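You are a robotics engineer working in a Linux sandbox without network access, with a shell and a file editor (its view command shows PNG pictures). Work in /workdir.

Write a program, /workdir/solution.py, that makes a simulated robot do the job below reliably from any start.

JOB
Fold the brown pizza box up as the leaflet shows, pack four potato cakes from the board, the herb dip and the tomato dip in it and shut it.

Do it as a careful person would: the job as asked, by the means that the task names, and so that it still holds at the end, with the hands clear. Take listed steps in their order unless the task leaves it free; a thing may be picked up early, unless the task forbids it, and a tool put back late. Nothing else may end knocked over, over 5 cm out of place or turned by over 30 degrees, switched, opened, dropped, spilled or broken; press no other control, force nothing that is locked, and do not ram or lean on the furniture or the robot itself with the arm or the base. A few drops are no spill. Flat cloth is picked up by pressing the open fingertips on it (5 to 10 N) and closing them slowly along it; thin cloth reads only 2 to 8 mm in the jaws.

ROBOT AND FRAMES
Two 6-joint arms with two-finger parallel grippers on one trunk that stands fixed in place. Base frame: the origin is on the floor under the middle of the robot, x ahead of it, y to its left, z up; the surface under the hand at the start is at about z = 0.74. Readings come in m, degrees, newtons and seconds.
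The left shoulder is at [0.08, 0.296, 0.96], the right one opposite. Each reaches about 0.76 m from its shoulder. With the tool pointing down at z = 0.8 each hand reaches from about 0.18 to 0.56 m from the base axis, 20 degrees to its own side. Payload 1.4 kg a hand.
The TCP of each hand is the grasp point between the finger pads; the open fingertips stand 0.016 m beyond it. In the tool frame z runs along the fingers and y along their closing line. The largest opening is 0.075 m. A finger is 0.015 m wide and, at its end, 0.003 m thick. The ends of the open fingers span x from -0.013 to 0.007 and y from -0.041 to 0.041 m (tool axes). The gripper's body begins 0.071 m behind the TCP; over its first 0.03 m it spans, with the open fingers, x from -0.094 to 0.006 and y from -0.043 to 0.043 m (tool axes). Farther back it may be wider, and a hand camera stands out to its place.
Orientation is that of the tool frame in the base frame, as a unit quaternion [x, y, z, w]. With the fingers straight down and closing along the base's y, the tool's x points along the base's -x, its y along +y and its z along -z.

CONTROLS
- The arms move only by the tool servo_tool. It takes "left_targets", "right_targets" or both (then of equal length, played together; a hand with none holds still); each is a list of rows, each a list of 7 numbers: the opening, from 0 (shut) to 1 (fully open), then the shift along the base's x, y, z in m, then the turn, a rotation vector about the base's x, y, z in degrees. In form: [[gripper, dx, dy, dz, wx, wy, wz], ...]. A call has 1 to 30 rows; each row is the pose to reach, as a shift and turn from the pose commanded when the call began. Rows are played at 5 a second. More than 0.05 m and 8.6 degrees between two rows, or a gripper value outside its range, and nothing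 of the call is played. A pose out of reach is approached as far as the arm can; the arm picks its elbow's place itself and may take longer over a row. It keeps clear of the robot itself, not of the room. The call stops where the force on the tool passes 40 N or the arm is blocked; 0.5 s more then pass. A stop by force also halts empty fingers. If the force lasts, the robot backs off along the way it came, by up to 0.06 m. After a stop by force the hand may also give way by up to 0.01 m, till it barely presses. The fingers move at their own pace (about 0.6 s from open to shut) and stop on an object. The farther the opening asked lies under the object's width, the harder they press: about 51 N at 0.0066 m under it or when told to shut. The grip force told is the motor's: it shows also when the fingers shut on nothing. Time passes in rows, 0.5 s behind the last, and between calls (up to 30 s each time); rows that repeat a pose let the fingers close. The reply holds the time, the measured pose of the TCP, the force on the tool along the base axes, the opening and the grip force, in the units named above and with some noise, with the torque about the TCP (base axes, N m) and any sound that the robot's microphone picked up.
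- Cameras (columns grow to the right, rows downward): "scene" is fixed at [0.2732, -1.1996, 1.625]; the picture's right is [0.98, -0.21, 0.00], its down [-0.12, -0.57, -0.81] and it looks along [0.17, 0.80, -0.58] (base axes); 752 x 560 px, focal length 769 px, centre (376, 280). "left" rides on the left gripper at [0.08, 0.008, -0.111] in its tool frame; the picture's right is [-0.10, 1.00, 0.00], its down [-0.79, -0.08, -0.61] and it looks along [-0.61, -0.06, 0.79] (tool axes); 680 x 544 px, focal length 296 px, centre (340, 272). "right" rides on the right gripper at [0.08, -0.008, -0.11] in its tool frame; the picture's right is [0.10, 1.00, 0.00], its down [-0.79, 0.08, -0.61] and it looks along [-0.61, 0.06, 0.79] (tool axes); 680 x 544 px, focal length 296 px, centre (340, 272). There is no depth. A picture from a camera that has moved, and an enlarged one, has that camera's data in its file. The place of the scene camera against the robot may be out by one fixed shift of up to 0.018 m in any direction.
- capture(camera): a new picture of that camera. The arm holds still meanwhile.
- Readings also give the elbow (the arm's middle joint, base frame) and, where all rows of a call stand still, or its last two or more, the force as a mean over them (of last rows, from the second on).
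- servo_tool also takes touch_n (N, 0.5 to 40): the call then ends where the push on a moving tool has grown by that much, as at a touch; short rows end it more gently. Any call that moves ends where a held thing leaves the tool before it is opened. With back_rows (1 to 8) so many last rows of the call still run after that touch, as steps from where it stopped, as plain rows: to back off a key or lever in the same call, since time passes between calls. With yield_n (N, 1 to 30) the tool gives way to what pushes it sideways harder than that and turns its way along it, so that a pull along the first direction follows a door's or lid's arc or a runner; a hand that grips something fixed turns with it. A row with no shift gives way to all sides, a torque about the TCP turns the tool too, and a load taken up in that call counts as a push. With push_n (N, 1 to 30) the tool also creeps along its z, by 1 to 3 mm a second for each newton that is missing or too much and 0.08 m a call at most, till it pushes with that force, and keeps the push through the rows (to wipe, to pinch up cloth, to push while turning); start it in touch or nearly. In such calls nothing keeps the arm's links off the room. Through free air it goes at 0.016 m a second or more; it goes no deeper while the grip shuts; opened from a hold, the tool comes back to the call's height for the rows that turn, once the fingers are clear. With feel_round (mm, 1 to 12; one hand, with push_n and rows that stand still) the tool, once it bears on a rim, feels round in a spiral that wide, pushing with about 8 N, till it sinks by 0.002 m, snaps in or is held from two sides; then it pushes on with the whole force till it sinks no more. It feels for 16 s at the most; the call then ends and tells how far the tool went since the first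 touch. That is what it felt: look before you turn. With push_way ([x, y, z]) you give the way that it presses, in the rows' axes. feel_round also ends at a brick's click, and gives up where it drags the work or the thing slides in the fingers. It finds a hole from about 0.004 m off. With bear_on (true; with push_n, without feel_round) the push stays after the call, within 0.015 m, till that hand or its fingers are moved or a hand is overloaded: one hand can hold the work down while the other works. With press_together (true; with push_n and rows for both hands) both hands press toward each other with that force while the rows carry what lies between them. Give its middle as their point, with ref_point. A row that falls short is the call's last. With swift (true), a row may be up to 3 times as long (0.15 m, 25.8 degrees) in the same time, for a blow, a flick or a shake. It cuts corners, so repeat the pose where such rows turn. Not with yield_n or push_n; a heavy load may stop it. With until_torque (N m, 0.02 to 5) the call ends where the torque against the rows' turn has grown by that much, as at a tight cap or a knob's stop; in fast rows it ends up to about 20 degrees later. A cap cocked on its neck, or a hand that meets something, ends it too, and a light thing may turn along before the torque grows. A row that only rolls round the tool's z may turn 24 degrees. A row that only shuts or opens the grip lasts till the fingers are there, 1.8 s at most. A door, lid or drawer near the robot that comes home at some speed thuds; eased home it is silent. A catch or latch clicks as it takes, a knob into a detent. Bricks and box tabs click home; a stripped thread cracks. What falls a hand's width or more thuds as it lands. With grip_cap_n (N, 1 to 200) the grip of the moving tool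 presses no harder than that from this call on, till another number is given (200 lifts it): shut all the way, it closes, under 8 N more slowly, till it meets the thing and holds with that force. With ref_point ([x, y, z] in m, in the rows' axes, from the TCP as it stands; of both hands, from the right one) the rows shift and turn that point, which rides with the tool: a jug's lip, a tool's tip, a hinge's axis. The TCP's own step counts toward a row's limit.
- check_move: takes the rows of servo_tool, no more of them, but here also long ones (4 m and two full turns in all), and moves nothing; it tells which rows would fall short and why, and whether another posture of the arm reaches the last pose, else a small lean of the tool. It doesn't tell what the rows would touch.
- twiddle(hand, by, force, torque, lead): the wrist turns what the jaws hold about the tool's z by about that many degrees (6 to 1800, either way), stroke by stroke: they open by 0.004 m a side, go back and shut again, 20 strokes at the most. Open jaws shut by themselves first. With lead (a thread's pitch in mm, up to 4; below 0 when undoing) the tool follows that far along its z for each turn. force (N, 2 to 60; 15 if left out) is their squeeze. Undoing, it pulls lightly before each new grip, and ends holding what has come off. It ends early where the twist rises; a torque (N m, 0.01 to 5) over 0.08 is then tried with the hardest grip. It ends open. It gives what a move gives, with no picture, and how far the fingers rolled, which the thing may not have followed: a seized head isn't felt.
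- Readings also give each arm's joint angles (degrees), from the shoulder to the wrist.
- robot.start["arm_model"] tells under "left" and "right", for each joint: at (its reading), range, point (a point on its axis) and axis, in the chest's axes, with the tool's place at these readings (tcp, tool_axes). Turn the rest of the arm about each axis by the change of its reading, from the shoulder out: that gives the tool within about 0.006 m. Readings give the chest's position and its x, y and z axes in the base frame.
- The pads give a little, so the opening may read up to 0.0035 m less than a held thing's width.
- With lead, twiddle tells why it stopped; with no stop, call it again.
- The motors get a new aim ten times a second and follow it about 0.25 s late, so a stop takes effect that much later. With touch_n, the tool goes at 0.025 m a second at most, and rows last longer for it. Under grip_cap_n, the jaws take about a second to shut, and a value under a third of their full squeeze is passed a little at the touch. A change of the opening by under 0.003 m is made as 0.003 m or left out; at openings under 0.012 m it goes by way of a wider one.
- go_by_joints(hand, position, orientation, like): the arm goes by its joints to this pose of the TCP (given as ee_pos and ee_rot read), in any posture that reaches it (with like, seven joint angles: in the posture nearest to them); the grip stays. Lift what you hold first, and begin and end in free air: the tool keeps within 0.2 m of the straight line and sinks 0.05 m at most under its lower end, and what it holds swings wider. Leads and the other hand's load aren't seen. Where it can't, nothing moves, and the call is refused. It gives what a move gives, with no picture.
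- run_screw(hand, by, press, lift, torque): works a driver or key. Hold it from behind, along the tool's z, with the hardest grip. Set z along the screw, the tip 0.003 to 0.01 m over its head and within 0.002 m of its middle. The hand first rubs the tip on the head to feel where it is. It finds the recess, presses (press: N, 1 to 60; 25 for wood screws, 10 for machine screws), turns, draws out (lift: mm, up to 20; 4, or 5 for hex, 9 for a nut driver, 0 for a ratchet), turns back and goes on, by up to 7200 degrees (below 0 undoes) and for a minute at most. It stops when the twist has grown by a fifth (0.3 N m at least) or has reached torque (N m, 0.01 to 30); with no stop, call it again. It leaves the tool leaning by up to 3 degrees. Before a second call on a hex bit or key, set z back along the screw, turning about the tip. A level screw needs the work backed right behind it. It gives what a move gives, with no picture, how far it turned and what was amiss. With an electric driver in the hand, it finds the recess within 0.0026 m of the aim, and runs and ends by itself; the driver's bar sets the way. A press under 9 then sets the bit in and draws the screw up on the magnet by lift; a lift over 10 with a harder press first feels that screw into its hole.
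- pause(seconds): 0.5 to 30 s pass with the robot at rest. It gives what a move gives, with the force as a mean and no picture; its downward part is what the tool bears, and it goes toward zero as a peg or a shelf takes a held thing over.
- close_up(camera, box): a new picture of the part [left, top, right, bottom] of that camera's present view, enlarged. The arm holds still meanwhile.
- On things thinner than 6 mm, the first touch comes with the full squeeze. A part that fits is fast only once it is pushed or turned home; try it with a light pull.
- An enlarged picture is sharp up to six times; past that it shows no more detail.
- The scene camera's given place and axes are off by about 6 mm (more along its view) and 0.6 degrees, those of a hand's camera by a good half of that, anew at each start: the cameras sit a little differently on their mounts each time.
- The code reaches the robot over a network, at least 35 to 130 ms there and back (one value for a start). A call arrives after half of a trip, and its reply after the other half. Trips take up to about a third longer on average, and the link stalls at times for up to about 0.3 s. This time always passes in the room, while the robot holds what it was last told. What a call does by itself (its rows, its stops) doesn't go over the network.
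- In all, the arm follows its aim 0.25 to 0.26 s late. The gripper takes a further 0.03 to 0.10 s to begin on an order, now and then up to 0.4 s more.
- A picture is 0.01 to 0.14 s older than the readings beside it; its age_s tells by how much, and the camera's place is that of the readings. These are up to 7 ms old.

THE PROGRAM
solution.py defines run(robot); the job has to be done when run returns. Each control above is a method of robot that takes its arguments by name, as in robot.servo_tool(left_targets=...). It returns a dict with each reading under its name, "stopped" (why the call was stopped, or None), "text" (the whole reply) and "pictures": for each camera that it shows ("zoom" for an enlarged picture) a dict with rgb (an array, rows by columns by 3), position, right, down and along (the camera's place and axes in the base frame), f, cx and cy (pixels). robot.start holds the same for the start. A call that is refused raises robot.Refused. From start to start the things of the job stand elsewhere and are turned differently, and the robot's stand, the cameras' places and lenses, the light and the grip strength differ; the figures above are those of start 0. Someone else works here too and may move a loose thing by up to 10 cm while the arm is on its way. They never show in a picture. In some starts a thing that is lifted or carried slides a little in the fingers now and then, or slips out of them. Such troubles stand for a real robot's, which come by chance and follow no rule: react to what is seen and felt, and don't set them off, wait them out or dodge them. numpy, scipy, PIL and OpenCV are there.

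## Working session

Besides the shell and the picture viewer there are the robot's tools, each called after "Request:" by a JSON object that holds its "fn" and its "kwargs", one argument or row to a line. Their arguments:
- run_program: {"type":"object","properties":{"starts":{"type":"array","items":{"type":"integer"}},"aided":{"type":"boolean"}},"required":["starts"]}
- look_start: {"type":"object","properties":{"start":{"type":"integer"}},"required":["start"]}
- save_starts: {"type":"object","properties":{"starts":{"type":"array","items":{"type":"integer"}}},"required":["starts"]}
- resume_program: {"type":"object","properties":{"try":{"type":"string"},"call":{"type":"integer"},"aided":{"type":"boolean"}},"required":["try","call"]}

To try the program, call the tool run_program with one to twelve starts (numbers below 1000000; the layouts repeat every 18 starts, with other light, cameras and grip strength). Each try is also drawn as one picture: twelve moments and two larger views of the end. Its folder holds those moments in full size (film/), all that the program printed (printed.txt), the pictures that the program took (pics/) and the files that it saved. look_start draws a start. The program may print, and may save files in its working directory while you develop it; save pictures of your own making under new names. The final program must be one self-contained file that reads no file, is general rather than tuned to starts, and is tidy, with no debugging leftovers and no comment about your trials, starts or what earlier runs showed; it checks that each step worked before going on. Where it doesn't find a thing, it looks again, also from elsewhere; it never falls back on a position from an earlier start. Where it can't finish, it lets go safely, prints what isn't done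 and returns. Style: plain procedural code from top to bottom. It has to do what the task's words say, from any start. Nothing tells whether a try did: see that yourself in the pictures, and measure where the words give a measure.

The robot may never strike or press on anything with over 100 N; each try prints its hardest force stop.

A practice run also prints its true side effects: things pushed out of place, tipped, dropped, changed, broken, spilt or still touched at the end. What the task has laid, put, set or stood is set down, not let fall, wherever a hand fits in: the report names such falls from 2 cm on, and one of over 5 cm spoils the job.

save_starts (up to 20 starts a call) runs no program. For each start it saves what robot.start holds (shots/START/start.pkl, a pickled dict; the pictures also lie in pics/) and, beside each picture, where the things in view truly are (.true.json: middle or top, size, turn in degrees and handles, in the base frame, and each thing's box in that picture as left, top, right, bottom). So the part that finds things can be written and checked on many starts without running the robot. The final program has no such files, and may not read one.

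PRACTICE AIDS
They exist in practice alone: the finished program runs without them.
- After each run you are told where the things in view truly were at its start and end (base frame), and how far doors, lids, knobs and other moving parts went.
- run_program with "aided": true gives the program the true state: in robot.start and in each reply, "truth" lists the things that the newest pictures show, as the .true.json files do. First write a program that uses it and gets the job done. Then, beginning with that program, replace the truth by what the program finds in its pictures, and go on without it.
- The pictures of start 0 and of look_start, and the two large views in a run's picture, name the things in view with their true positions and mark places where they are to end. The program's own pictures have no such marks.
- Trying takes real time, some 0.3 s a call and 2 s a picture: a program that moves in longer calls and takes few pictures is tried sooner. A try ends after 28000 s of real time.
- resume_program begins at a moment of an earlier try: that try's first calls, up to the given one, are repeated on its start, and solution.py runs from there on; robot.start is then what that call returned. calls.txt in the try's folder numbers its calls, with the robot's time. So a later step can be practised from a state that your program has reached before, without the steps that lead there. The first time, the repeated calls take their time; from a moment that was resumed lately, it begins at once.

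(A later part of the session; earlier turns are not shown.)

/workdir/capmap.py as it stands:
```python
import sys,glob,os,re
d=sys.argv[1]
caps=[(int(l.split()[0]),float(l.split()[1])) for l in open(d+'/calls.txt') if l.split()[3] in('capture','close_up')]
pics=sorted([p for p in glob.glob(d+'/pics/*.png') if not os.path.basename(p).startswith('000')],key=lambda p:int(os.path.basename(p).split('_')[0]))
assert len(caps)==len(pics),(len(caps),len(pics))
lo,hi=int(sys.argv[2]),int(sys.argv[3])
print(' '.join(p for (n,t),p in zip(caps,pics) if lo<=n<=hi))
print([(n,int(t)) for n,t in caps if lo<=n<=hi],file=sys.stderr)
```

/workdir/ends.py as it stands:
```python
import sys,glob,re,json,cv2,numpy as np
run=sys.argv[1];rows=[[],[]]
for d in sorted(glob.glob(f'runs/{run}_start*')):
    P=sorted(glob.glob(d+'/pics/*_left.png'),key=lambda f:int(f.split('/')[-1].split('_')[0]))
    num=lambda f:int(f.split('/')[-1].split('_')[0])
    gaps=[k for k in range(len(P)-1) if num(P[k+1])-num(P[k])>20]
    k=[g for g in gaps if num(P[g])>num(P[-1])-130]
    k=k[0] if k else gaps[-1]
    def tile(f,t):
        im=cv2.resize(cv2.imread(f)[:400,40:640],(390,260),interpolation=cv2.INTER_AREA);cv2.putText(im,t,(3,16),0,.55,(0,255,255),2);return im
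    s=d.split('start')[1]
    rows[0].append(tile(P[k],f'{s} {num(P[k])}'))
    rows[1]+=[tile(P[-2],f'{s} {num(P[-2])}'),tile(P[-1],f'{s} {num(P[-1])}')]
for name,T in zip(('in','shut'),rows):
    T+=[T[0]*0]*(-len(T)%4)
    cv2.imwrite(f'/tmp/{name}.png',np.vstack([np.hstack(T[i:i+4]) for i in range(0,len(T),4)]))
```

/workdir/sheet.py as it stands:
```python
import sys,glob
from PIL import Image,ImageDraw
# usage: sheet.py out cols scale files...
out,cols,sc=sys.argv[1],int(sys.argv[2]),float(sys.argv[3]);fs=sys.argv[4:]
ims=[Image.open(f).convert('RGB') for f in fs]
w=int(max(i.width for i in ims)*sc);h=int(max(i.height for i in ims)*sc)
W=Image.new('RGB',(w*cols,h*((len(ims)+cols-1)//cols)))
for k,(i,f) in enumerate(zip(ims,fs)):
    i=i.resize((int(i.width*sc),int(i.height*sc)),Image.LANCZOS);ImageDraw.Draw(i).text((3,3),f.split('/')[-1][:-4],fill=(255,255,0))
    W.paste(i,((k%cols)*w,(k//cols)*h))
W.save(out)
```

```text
truly, at the start (base frame, m): brown pizza box middle [0.489, -0.259, 0.741], turned 173.0 degrees; potato cake middle [0.404, 0.014, 0.758], turned 162.0 degrees; brown pizza box inside top [0.489, -0.261, 0.743], turned 173.0 degrees; potato cake middle [0.492, 0.016, 0.758], turned -58.0 degrees; potato cake middle [0.399, 0.1, 0.758], turned 92.0 degrees; potato cake middle [0.486, 0.101, 0.758], turned -128.0 degrees; herb dip middle [0.577, 0.105, 0.761], turned -88.0 degrees; tomato dip middle [0.58, 0.019, 0.761], turned -88.0 degrees; brown pizza box right side middle [0.368, -0.244, 0.741], turned to 0.0 degrees (shut 90.0, open 0.0); brown pizza box right front ear middle [0.384, -0.118, 0.741], turned to -0.0 degrees (shut 90.0, open 0.0); brown pizza box right back ear middle [0.352, -0.37, 0.741], turned to 0.0 degrees (shut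 90.0, open 0.0); board middle [0.49, 0.059, 0.744], turned -88.0 degrees; brown pizza box front wall middle [0.505, -0.133, 0.741], turned to -0.0 degrees (shut 90.0, open 0.0); brown pizza box wall top middle [0.509, -0.104, 0.741], turned to -0.0 degrees (shut 90.0, open 0.0); brown pizza box back wall middle [0.473, -0.386, 0.741], turned to -0.0 degrees (shut 90.0, open 0.0); brown pizza box inner wall middle [0.512, -0.076, 0.741], turned to 0.0 degrees (shut 90.0, open 0.0)
truly, at the end (base frame, m): brown pizza box back wall middle [0.341, -0.237, 0.767], turned to 88.0 degrees (shut 90.0, open 0.0); board middle [0.491, 0.062, 0.744], turned -89.0 degrees; brown pizza box wall top middle [0.333, -0.036, 0.793], turned to 84.4 degrees (shut 90.0, open 0.0); brown pizza box front wall middle [0.333, -0.033, 0.767], turned to 89.5 degrees (shut 90.0, open 0.0); brown pizza box inner wall middle [0.333, -0.04, 0.768], turned to 94.7 degrees (shut 90.0, open 0.0); brown pizza box right lid wing middle [0.245, -0.142, 0.769], turned to 90.5 degrees (shut 90.0, open 0.0); brown pizza box lid middle [0.337, -0.141, 0.789], turned to 93.9 degrees (shut 90.0, open 0.0)
truly, parts that move: brown pizza box right side turns from 90 (shut) to 0 (open) degrees: 0 at the start, 0 to 129.1 on the way, 89.9 at the end; brown pizza box right front ear turns from 90 (shut) to 0 (open) degrees: -0 at the start, -1.1 to 163.3 on the way, 89.6 at the end; brown pizza box right back ear turns from 90 (shut) to 0 (open) degrees: 0 at the start, -0.9 to 162.1 on the way, 89.5 at the end; brown pizza box front wall turns from 90 (shut) to 0 (open) degrees: -0 at the start, -1 to 90.6 on the way, 89.5 at the end; brown pizza box wall top turns from 90 (shut) to 0 (open) degrees: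 -0 at the start, -0 to 88.1 on the way, 84.4 at the end; brown pizza box back wall turns from 90 (shut) to 0 (open) degrees: -0 at the start, -0.6 to 90.5 on the way, 88 at the end; brown pizza box inner wall turns from 90 (shut) to 0 (open) degrees: 0 at the start, -0.2 to 121.7 on the way, 94.7 at the end; brown pizza box right lid wing turns from 90 (shut) to 0 (open) degrees: 0 at the start, 0 to 126.6 on the way, 90.5 at the end
Hitch in lift_stroke: stopped in row 13 (right hand): the force on the tool passed its limit at 40 N (the readings are from after the stop); the commanded pose is now the measured one
The box is folded, packed and shut.

start 154: the program ran to its end; ended at 1768 s after 1253 calls; force stops 1, the hardest at 45 N; side effects: none; picture: runs/162_start154/film.png
truly, at the start (base frame, m): brown pizza box middle [0.489, -0.244, 0.741], turned 161.0 degrees; potato cake middle [0.381, 0.143, 0.758], turned 165.0 degrees; brown pizza box inside top [0.488, -0.245, 0.743], turned 161.0 degrees; potato cake middle [0.444, 0.085, 0.758], turned 95.0 degrees; potato cake middle [0.506, 0.146, 0.758], turned -45.0 degrees; potato cake middle [0.443, 0.205, 0.758], turned 25.0 degrees; herb dip middle [0.381, 0.019, 0.761], turned 135.0 degrees; tomato dip middle [0.319, 0.08, 0.761], turned 135.0 degrees; brown pizza box right side middle [0.373, -0.205, 0.741], turned to 0.0 degrees (shut 90.0, open 0.0); brown pizza box right front ear middle [0.414, -0.084, 0.741], turned to -0.0 degrees (shut 90.0, open 0.0); brown pizza box right back ear middle [0.333, -0.325, 0.741], turned to 0.0 degrees (shut 90.0, open 0.0); brown pizza box front wall middle [0.529, -0.123, 0.741], turned to -0.0 degrees (shut 90.0, open 0.0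); brown pizza box back wall middle [0.448, -0.364, 0.741], turned to -0.0 degrees (shut 90.0, open 0.0); brown pizza box wall top middle [0.539, -0.096, 0.741], turned to -0.0 degrees (shut 90.0, open 0.0); brown pizza box inner wall middle [0.548, -0.069, 0.741], turned to 0.0 degrees (shut 90.0, open 0.0); brown pizza box right lid wing middle [0.302, -0.448, 0.741], turned to 0.0 degrees (shut 90.0, open 0.0)
truly, at the end (base frame, m): board middle [0.412, 0.121, 0.744], turned 134.0 degrees; brown pizza box back wall middle [0.342, -0.242, 0.767], turned to 87.6 degrees (shut 90.0, open 0.0); brown pizza box right lid wing middle [0.245, -0.149, 0.769], turned to 90.6 degrees (shut 90.0, open 0.0); brown pizza box wall top middle [0.331, -0.042, 0.793], turned to 83.9 degrees (shut 90.0, open 0.0); brown pizza box lid middle [0.337, -0.147, 0.789], turned to 94.3 degrees (shut 90.0, open 0.0); brown pizza box right side middle [0.24, -0.145, 0.767], turned to 90.0 degrees (shut 90.0, open 0.0); brown pizza box front wall middle [0.331, -0.038, 0.767], turned to 89.5 degrees (shut 90.0, open 0.0); brown pizza box inner wall middle [0.331, -0.045, 0.768], turned to 95.4 degrees (shut 90.0, open 0.0)
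truly, parts that move: brown pizza box right side turns from 90 (shut) to 0 (open) degrees: 0 at the start, 0 to 125.3 on the way, 90 at the end; brown pizza box right front ear turns from 90 (shut) to 0 (open) degrees: -0 at the start, -0.9 to 163.2 on the way, 89.6 at the end; brown pizza box right back ear turns from 90 (shut) to 0 (open) degrees: 0 at the start, -0.7 to 162.3 on the way, 89.5 at the end; brown pizza box front wall turns from 90 (shut) to 0 (open) degrees: -0 at the start, -1 to 90.7 on the way, 89.5 at the end; brown pizza box back wall turns from 90 (shut) to 0 (open) degrees: -0 at the start, -0.5 to 90.5 on the way, 87.6 at the end; brown pizza box wall top turns from 90 (shut) to 0 (open) degrees: -0 at the start, -0 to 87.9 on the way, 83.9 at the end; brown pizza box inner wall turns from 90 (shut) to 0 (open) degrees: 0 at the start, 0 to 121.4 on the way, 95.4 at the end; brown pizza box right lid wing turns from 90 (shut) to 0 (open) degrees: 0 at the start, 0 to 126.7 on the way, 90.6 at the end
Hitch in close_lid: stopped in row 6 (right hand): the force on the tool passed its limit at 45 N (the readings are from after the stop); the commanded pose is now the measured one
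The box is folded, packed and shut.
```

```bash
cd /workdir && python ends.py 162
```

```text
(no output)
```

View /tmp/in.png

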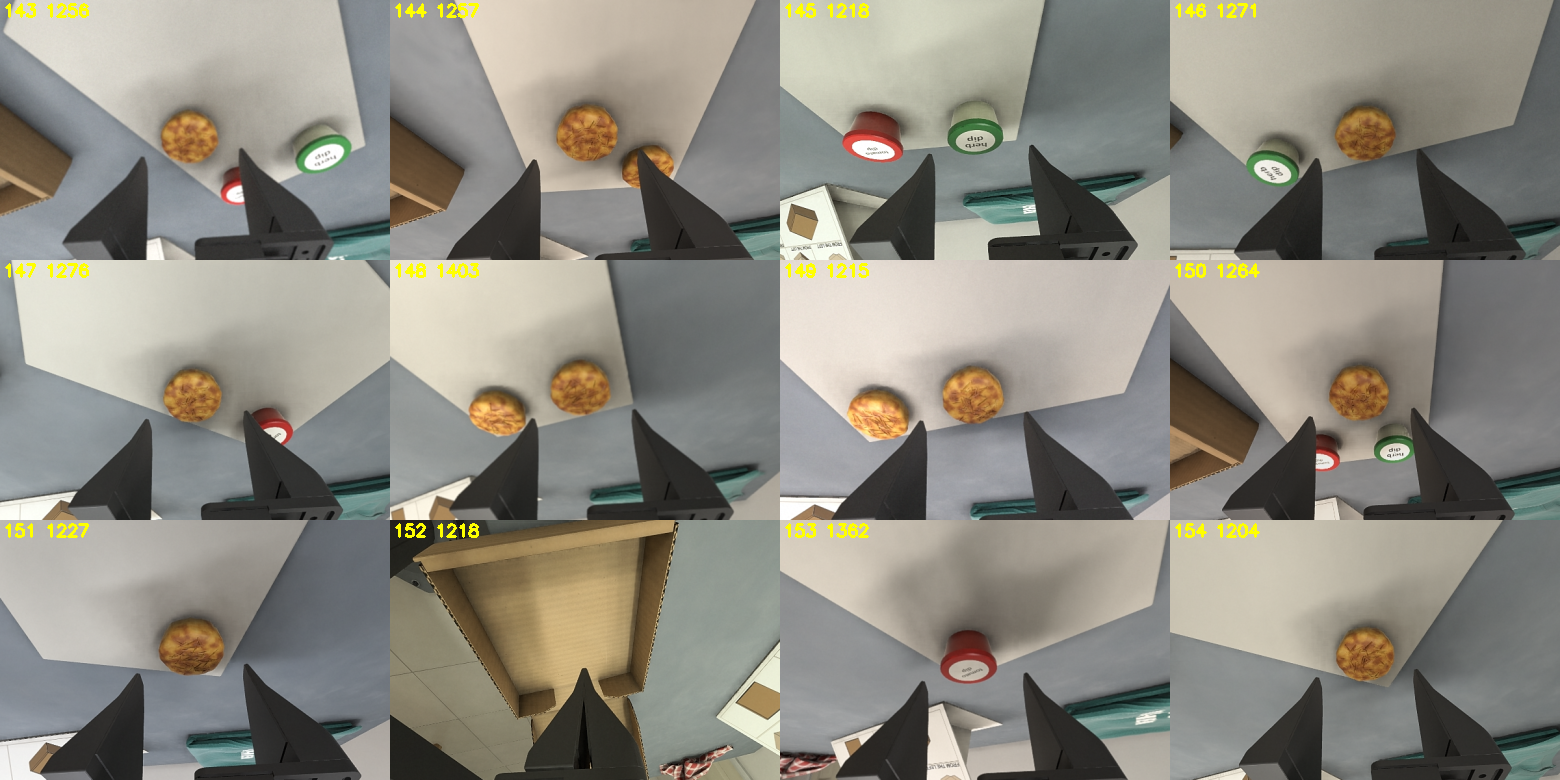

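View /tmp/shut.png

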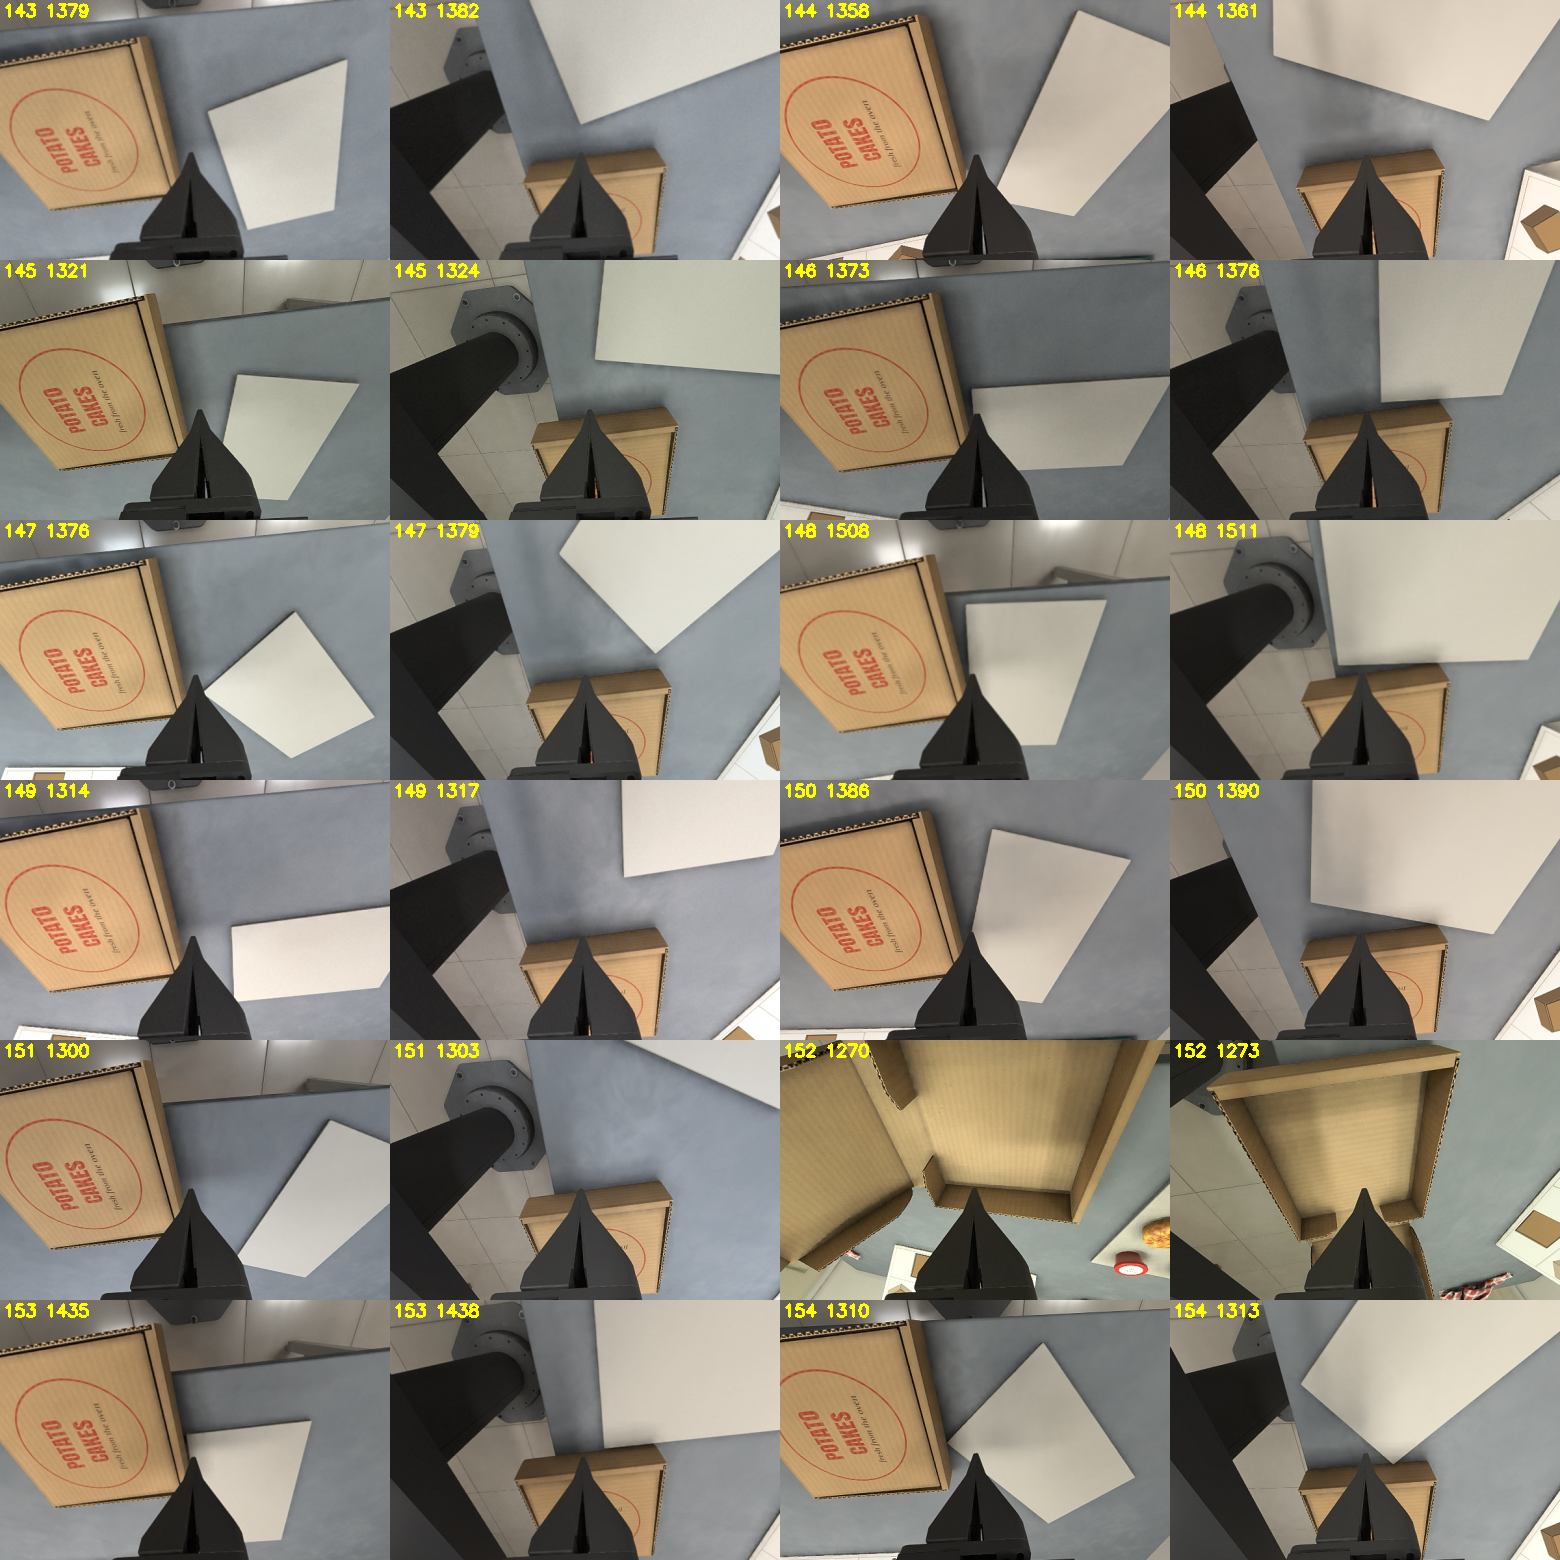

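```bash
cd /workdir; python capmap.py runs/162_start152 640 1300 > /tmp/l.txt; tr ' ' '\n' < /tmp/l.txt | sed 's/.*pics.//' | tr '\n' ' '
```

```text
697_right.png 763_right.png 766_right.png 792_right.png 795_right.png 806_right.png 809_right.png 843_right.png 870_right.png 873_right.png 885_right.png 888_right.png 901_right.png 904_right.png 917_right.png 920_right.png 934_right.png 937_right.png 948_right.png 951_right.png 968_right.png 971_right.png 983_right.png 986_right.png 999_right.png 1002_right.png 1015_right.png 1018_right.png 1033_right.png 1036_right.png 1047_right.png 1050_right.png 1063_right.png 1066_right.png 1080_right.png 1083_right.png 1102_right.png 1105_right.png 1116_right.png 1119_right.png 1133_right.png 1136_right.png 1149_right.png 1152_right.png 1165_right.png 1168_right.png 1182_right.png 1185_right.png 1215_left.png 1218_left.png 1242_left.png 1245_left.png 1270_left.png 1273_left.png [(645, 928), (710, 990), (713, 995), (738, 1027), (741, 1031), (752, 1048), (755, 1052), (788, 1086), (815, 1112), (818, 1116), (829, 1134), (832, 1138), (845, 1156), (848, 1161), (861, 1180), (864, 1185), (877, 1205), (880, 1209), (891, 1226), (894, 1230), (911, 1251), (914, 1255), (925, 1273), (928, 1277), (941, 1296), (944, 1300), (957, 1321), (960, 1325), (974, 1344), (977, 1348), (988, 1366), (991, 1370), (1004, 1389), (1007, 1393), (1020, 1416), (1023, 1420), (1042, 1445), (1045, 1450), (1056, 1466), (1059, 1470), (1072, 1491), (1075, 1495), (1088, 1516), (1091, 1520), (1104, 1540), (1107, 1545), (1120, 1564), (1123, 1568), (1153, 1623), (1156, 1627), (1179, 1665), (1182, 1669), (1207, 1708), (1210, 1712)]
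```

```bash
cd /workdir && python - <<'E'
s=open('ends.py').read()
s=s.replace("""    k=[g for g in gaps if num(P[g])>num(P[-1])-130]
    k=k[0] if k else gaps[-1]
""","""    k=[g for g in gaps if g>5 and num(P[g])-num(P[g-4])<22]
    k=k[-1]-1 if k else gaps[-1]
""")
open('ends.py','w').write(s)
E
python ends.py 162; cd runs/162_start152/pics && python /workdir/sheet.py /tmp/a.png 4 .6 697_right.png 763_right.png 766_right.png 792_right.png 795_right.png 843_right.png 1182_right.png 1185_right.png 1215_left.png 1218_left.png 1242_left.png 1245_left.png; cd /workdir; sed -n 645,815p runs/162_start152/calls.txt | grep -v check_move | awk '{printf "%s:%s(%.1f) ", $1, substr($4,1,3), $2-p; p=$2; if($4=="capture") printf "\n"}';  sed -n 1120,1214p runs/162_start152/calls.txt | grep -v check_move | awk '{printf "%s:%s(%.1f) ", $1, substr($4,1,3), $2-p; p=$2; if($4=="capture") printf "\n"}'; ls runs/162_start152/film
```

```text
645:cap(928.6) 
647:ser(2.0) 649:ser(1.6) 651:ser(2.4) 653:ser(2.4) 655:ser(1.2) 657:ser(1.8) 659:ser(1.9) 661:ser(1.4) 663:ser(2.4) 665:ser(2.4) 667:ser(1.3) 669:ser(1.8) 671:ser(1.8) 673:ser(1.9) 675:ser(2.5) 677:ser(2.2) 679:ser(1.7) 681:ser(1.9) 683:ser(1.8) 685:ser(2.0) 687:ser(2.4) 689:ser(2.2) 691:ser(1.5) 693:ser(1.8) 695:ser(1.9) 697:ser(0.8) 699:ser(1.9) 701:ser(2.3) 703:ser(1.4) 704:go_(0.8) 706:ser(4.0) 707:go_(0.8) 709:ser(2.0) 710:cap(0.1) 
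712:ser(4.0) 713:cap(0.1) 
715:ser(4.1) 717:ser(2.8) 719:ser(4.2) 721:ser(2.9) 723:ser(4.0) 725:ser(1.4) 727:ser(1.6) 729:ser(1.9) 731:ser(1.4) 733:ser(1.5) 735:ser(4.0) 737:ser(3.0) 738:cap(0.0) 
740:ser(4.0) 741:cap(0.1) 
743:ser(5.7) 745:ser(4.4) 747:ser(1.5) 749:ser(2.0) 751:ser(2.4) 752:cap(0.1) 
754:ser(4.0) 755:cap(0.0) 
757:ser(2.2) 759:ser(2.9) 761:ser(4.4) 763:ser(2.8) 765:ser(1.4) 767:ser(1.1) 769:ser(1.0) 771:ser(1.6) 773:ser(1.2) 775:ser(1.8) 777:ser(1.7) 779:ser(1.2) 781:ser(1.0) 783:ser(4.2) 785:ser(2.1) 787:ser(3.4) 788:cap(0.0) 
790:ser(1.5) 792:ser(1.9) 794:ser(2.4) 796:ser(2.6) 798:ser(1.2) 800:ser(2.0) 802:ser(2.1) 804:ser(0.8) 806:ser(1.8) 808:ser(2.4) 810:ser(1.4) 812:ser(4.1) 814:ser(2.0) 815:cap(0.0) 
1120:cap(1564.5) 
1122:ser(4.0) 1123:cap(0.1) 
1124:go_(0.9) 1126:ser(4.7) 1128:ser(2.8) 1130:ser(4.6) 1132:ser(4.6) 1134:ser(3.3) 1136:ser(4.4) 1138:ser(5.3) 1140:ser(6.7) 1142:ser(2.6) 1144:ser(3.7) 1146:ser(6.6) 1148:ser(1.0) 1150:ser(2.3) 1152:ser(1.6) 1153:cap(0.0) 
1155:ser(4.1) 1156:cap(0.0) 
1158:ser(4.0) 1160:ser(4.5) 1162:ser(2.8) 1164:ser(1.5) 1166:ser(6.9) 1168:ser(2.7) 1170:ser(3.7) 1172:ser(6.6) 1174:ser(1.1) 1176:ser(2.3) 1178:ser(1.6) 1179:cap(0.1) 
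1181:ser(4.0) 1182:cap(0.1) 
1184:ser(4.0) 1186:ser(4.5) 1188:ser(3.0) 1190:ser(1.5) 1192:ser(6.6) 1194:ser(0.9) 1196:ser(2.6) 1198:ser(3.7) 1200:ser(6.7) 1202:ser(1.0) 1204:ser(2.2) 1206:ser(1.7) 1207:cap(0.1) 
1209:ser(4.0) 1210:cap(0.1) 
1212:ser(4.0) 1214:ser(3.9) 00_0s.png
01_46s.png
02_101s.png
03_152s.png
04_248s.png
05_387s.png
06_597s.png
07_778s.png
08_967s.png
09_1130s.png
10_1404s.png
11_1720s.png
```

View /tmp/in.png

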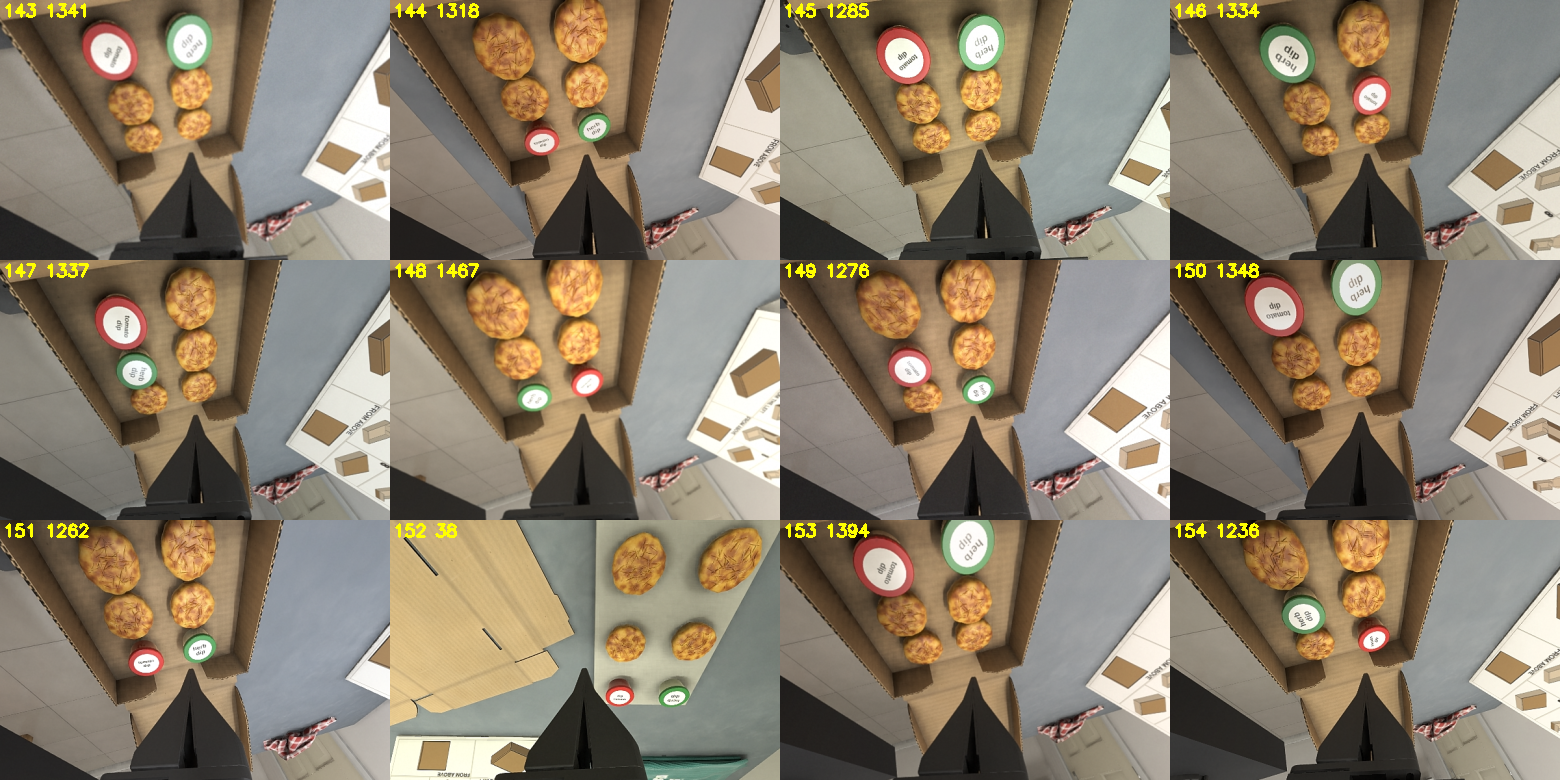

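View /tmp/a.png

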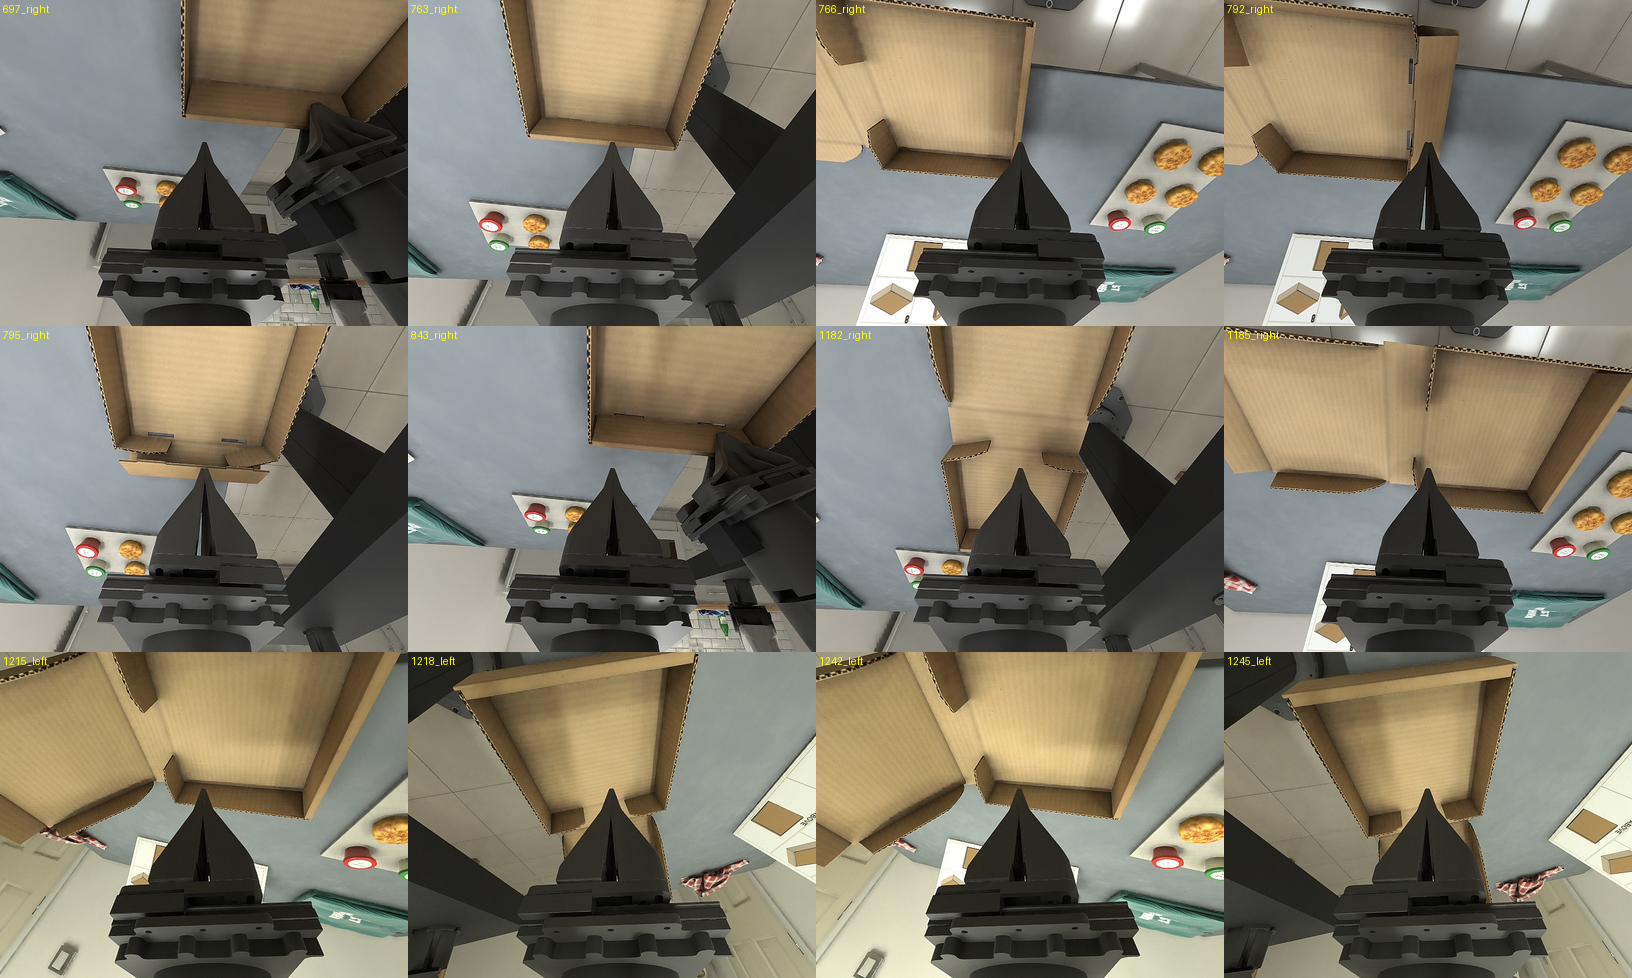

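```bash
cd /workdir && sed -n '/^# ---.*ears/,$p' fold.py; grep -n "def fold_ear" fold.py; python capmap.py runs/162_start152 380 645 | tr ' ' '\n' | sed 's/.*pics.//' | tr '\n' ' '; grep -h "lbe=" runs/139_start*/log.txt runs/135_start*/log.txt runs/130_start*/log.txt | grep -E "see.* (fbe|nbe)=" | sed -E 's/.* ((fbe|nbe)=-?[0-9]+).*\|.*(lbe=-?[0-9]+).*/\1 \3/' | grep fbe | tr '\n' ';'
```

```text
274:def fold_ear(name, y):
423_right.png 426_right.png 440_right.png 443_right.png 459_right.png 462_right.png 478_right.png 481_right.png 495_right.png 498_right.png 511_right.png 515_right.png 528_right.png 531_right.png 545_right.png 548_right.png 561_right.png 564_right.png 580_right.png 583_right.png 594_right.png 597_right.png 639_right.png 642_right.png 656_right.png 659_right.png 697_right.png [(381, 555), (384, 560), (397, 579), (400, 584), (415, 618), (418, 622), (433, 648), (436, 652), (449, 671), (452, 675), (465, 695), (468, 699), (481, 717), (484, 721), (497, 744), (500, 748), (513, 767), (516, 771), (531, 796), (534, 800), (545, 814), (548, 818), (589, 861), (592, 866), (605, 885), (608, 889), (645, 928)]
```

```bash
cd /workdir && sed -n 225,290p fold.py; cd runs/162_start152/pics && python /workdir/sheet.py /tmp/a.png 4 .6 478_right.png 481_right.png 495_right.png 498_right.png 511_right.png 515_right.png 528_right.png 531_right.png 561_right.png 564_right.png 580_right.png 583_right.png; cd /workdir; for f in runs/139_start*/log.txt; do grep -E "see.*be=" $f | head -0; done; grep -E "see" runs/139_start81/log.txt | sed -n 18,32p | cut -c1-170
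```

```text
def x_for(name, overhang=0):
    """Where the box's middle has to be for this crease to be in easy reach, and to overhang the table by no more than so much."""
    return max(.385, W.edge + .055) if 'far' in name else max(.405, W.edge + .097 - overhang)


def raise_flap(name, y, goal, least):
    """Work a flap, with the box at this y, till it stays at the goal angle by itself."""
    is_side, along, folds, smooth = 'side' in name, {'inner wall': -.19, 'flap': .37}.get(name, .25 * ('wing' in name)), 0, True
    dips = [2.5, 4, 3.2, 5, 1.5]
    for attempt in range(16):
        if W.box.angle[name] >= goal or folds >= 3 and W.box.angle[name] >= least:
            return
        lifting = W.box.angle[name] < (40 if is_side else 55)
        place_box(x_for(name, 0 if lifting and name != 'flap' else .035), y, along, .015 if smooth else .006)
        s = stance(name)
        if lifting:
            smooth = try_to(lift_stroke, s, dips[0], 103 if name == 'flap' else 180)
            W.box.angle[name] += 15
        else:
            inside = min(.057 if is_side else .052, .066 - s.length * np.cos(np.radians(s.angle)))
            smooth = try_to(turn_over, s) if name == 'far side' else try_to(fold_over, s, inside, (158 if is_side else 168) if inside > .037 else 137)
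            W.box.angle[name], folds = goal, folds + 1
        observe(along, [name])
        if W.box.angle[name] < min(s.angle, 15) + 5:
            dips = dips[1:] + dips[:1]
    if W.box.angle[name] < least:
        raise Failed(f'the {name} does not stay up')


def bend_ear(name, goal=166):
    """Pinch the ear from above, swing it far in about its crease and bring it back to square."""
    h, side, end = 'right', (1 if 'near' in name else -1), (1 if 'back' in name else -1)
    B, begin, hinge = W.box.B, np.clip(W.box.angle[name], -20, 90), on_box(side * .0965, end * .0985, .036)
    leaning = B[:, 0] * side * .043 * np.cos(np.radians(W.box.angle[PANELS[name][0]]))

    def pose(turn, roll, shift=0, **k):
        Q = rot(UP * side * end, turn)
        return way(hinge + Q @ B @ [0, end * .043, 0] + shift, rot(UP * side * end, max(turn, 5)) @ tool(-UP, roll * B[:, 0]), turn=8, **k)

    roll = max((1, -1), key=lambda r: min(room(h, pose(a, r).at, pose(a, r).R) for a in (begin, goal / 2, goal)))
    start = pose(begin, roll, leaning)
    reach_over(h, start.at, start.R, .045, start.ref, .05)
    move(h, way(start.at + UP * .04, start.R, .6), start, way(n=2), way(g=.1, n=2), pose(begin, roll, g=0, n=3), way(n=2), grip_cap_n=35)
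    lever = lambda a: on_box(side * .0965, 0) - pose(a, roll).at
    move(h, *[pose(a, roll, push=-3.5 * UP, lever=lever(a)) for a in [*np.arange(goal, begin, -7.5)[::-1], *[goal] * 6]])
    rp('bent', h)  #DEV
    move(h, *[pose(a, roll, push=0 * UP) for a in np.linspace(goal, 90, 11)[1:]], way(g=.3, n=3), way(pose(90, roll).at + UP * .05))


def fold_ear(name, y):
    side = PANELS[name][0]
    for attempt in range(6):
        if W.box.angle[name] > 70:
            return
        if W.box.angle[side] < 77 and all(W.box.angle[ear] < 30 for ear in NAMES if PANELS[ear][0] == side):
            raise_flap(side, y, 80.5, 74)
        place_box(x_for(name), y)
        try_to(bend_ear, name)
        W.box.angle[name] = 86
        observe(.11 if 'back' in name else -.11, [name])
    raise Failed(f'the {name} does not stay in')
584 see399 @378,-286,181 d1,-1,0.1 230/243 | ls=28 rs=83
615 see417 @364,-285,181 d2,0,0.5 216/228 fs=41 | ls=43 rs=83
640 see433 @380,-288,181 d0,0,0.8 230/245 | ls=43 rs=83
679 see451 @394,-290,182 d1,0,0.4 289/303 fs=89 | ls=88 rs=83
710 see469 @405,-289,185 d3,0,0.3 201/210 ffe=89 | ls=88 rs=82
733 see485 @380,-286,181 d1,-1,0.2 231/243 | ls=88 rs=83
758 see501 @390,-279,176 d2,1,-0.0 276/282 fbe=80 | ls=88 rs=83
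780 see517 @400,-289,181 d1,-1,0.7 247/265 | ls=88 rs=83
807 see533 @401,-289,178 d2,-1,0.9 189/204 nfe=89 | ls=88 rs=83
840 see551 @398,-285,182 d1,0,0.5 308/320 nbe=82 | ls=88 rs=83
888 see596 @400,-285,182 d2,0,0.6 179/193 fw=37 iw=35 | fw=39 ls=88 rs=83
913 see612 @387,-200,181 d2,1,0.2 163/193 | fw=38 ls=88 rs=83
952 see649 @386,-200,182 d0,1,0.3 82/156 | fw=90 ls=88 rs=88
996 see692 @388,-195,181 d2,5,0.3 264/295 fw=94 | fw=89 ls=89 rs=89
1018 see706 @405,-165,181 d0,0,0.4 290/304 | ls=89 rs=89
```

View /tmp/a.png

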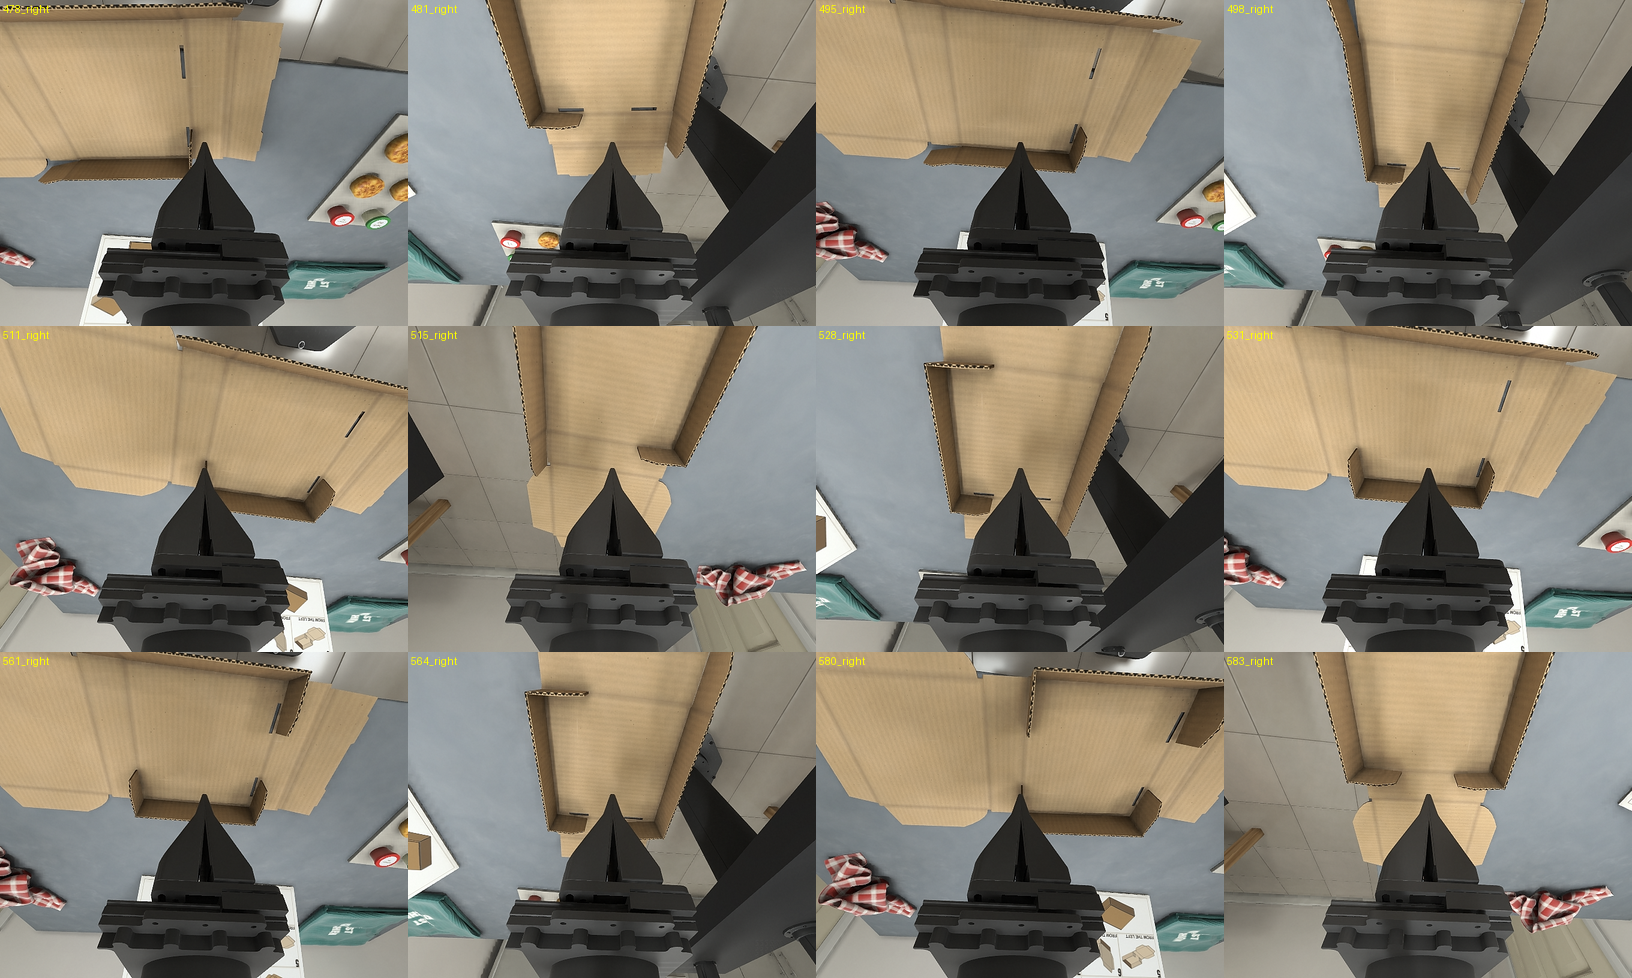

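```bash
cd /workdir/runs/162_start152/pics && python /workdir/sheet.py /tmp/a.png 5 .5 806_right.png 809_right.png 870_right.png 873_right.png 885_right.png 888_right.png 901_right.png 904_right.png 968_right.png 971_right.png 983_right.png 986_right.png 1047_right.png 1050_right.png 1102_right.png 1105_right.png 1116_right.png 1119_right.png 1165_right.png 1168_right.png
```

```text
(no output)
```

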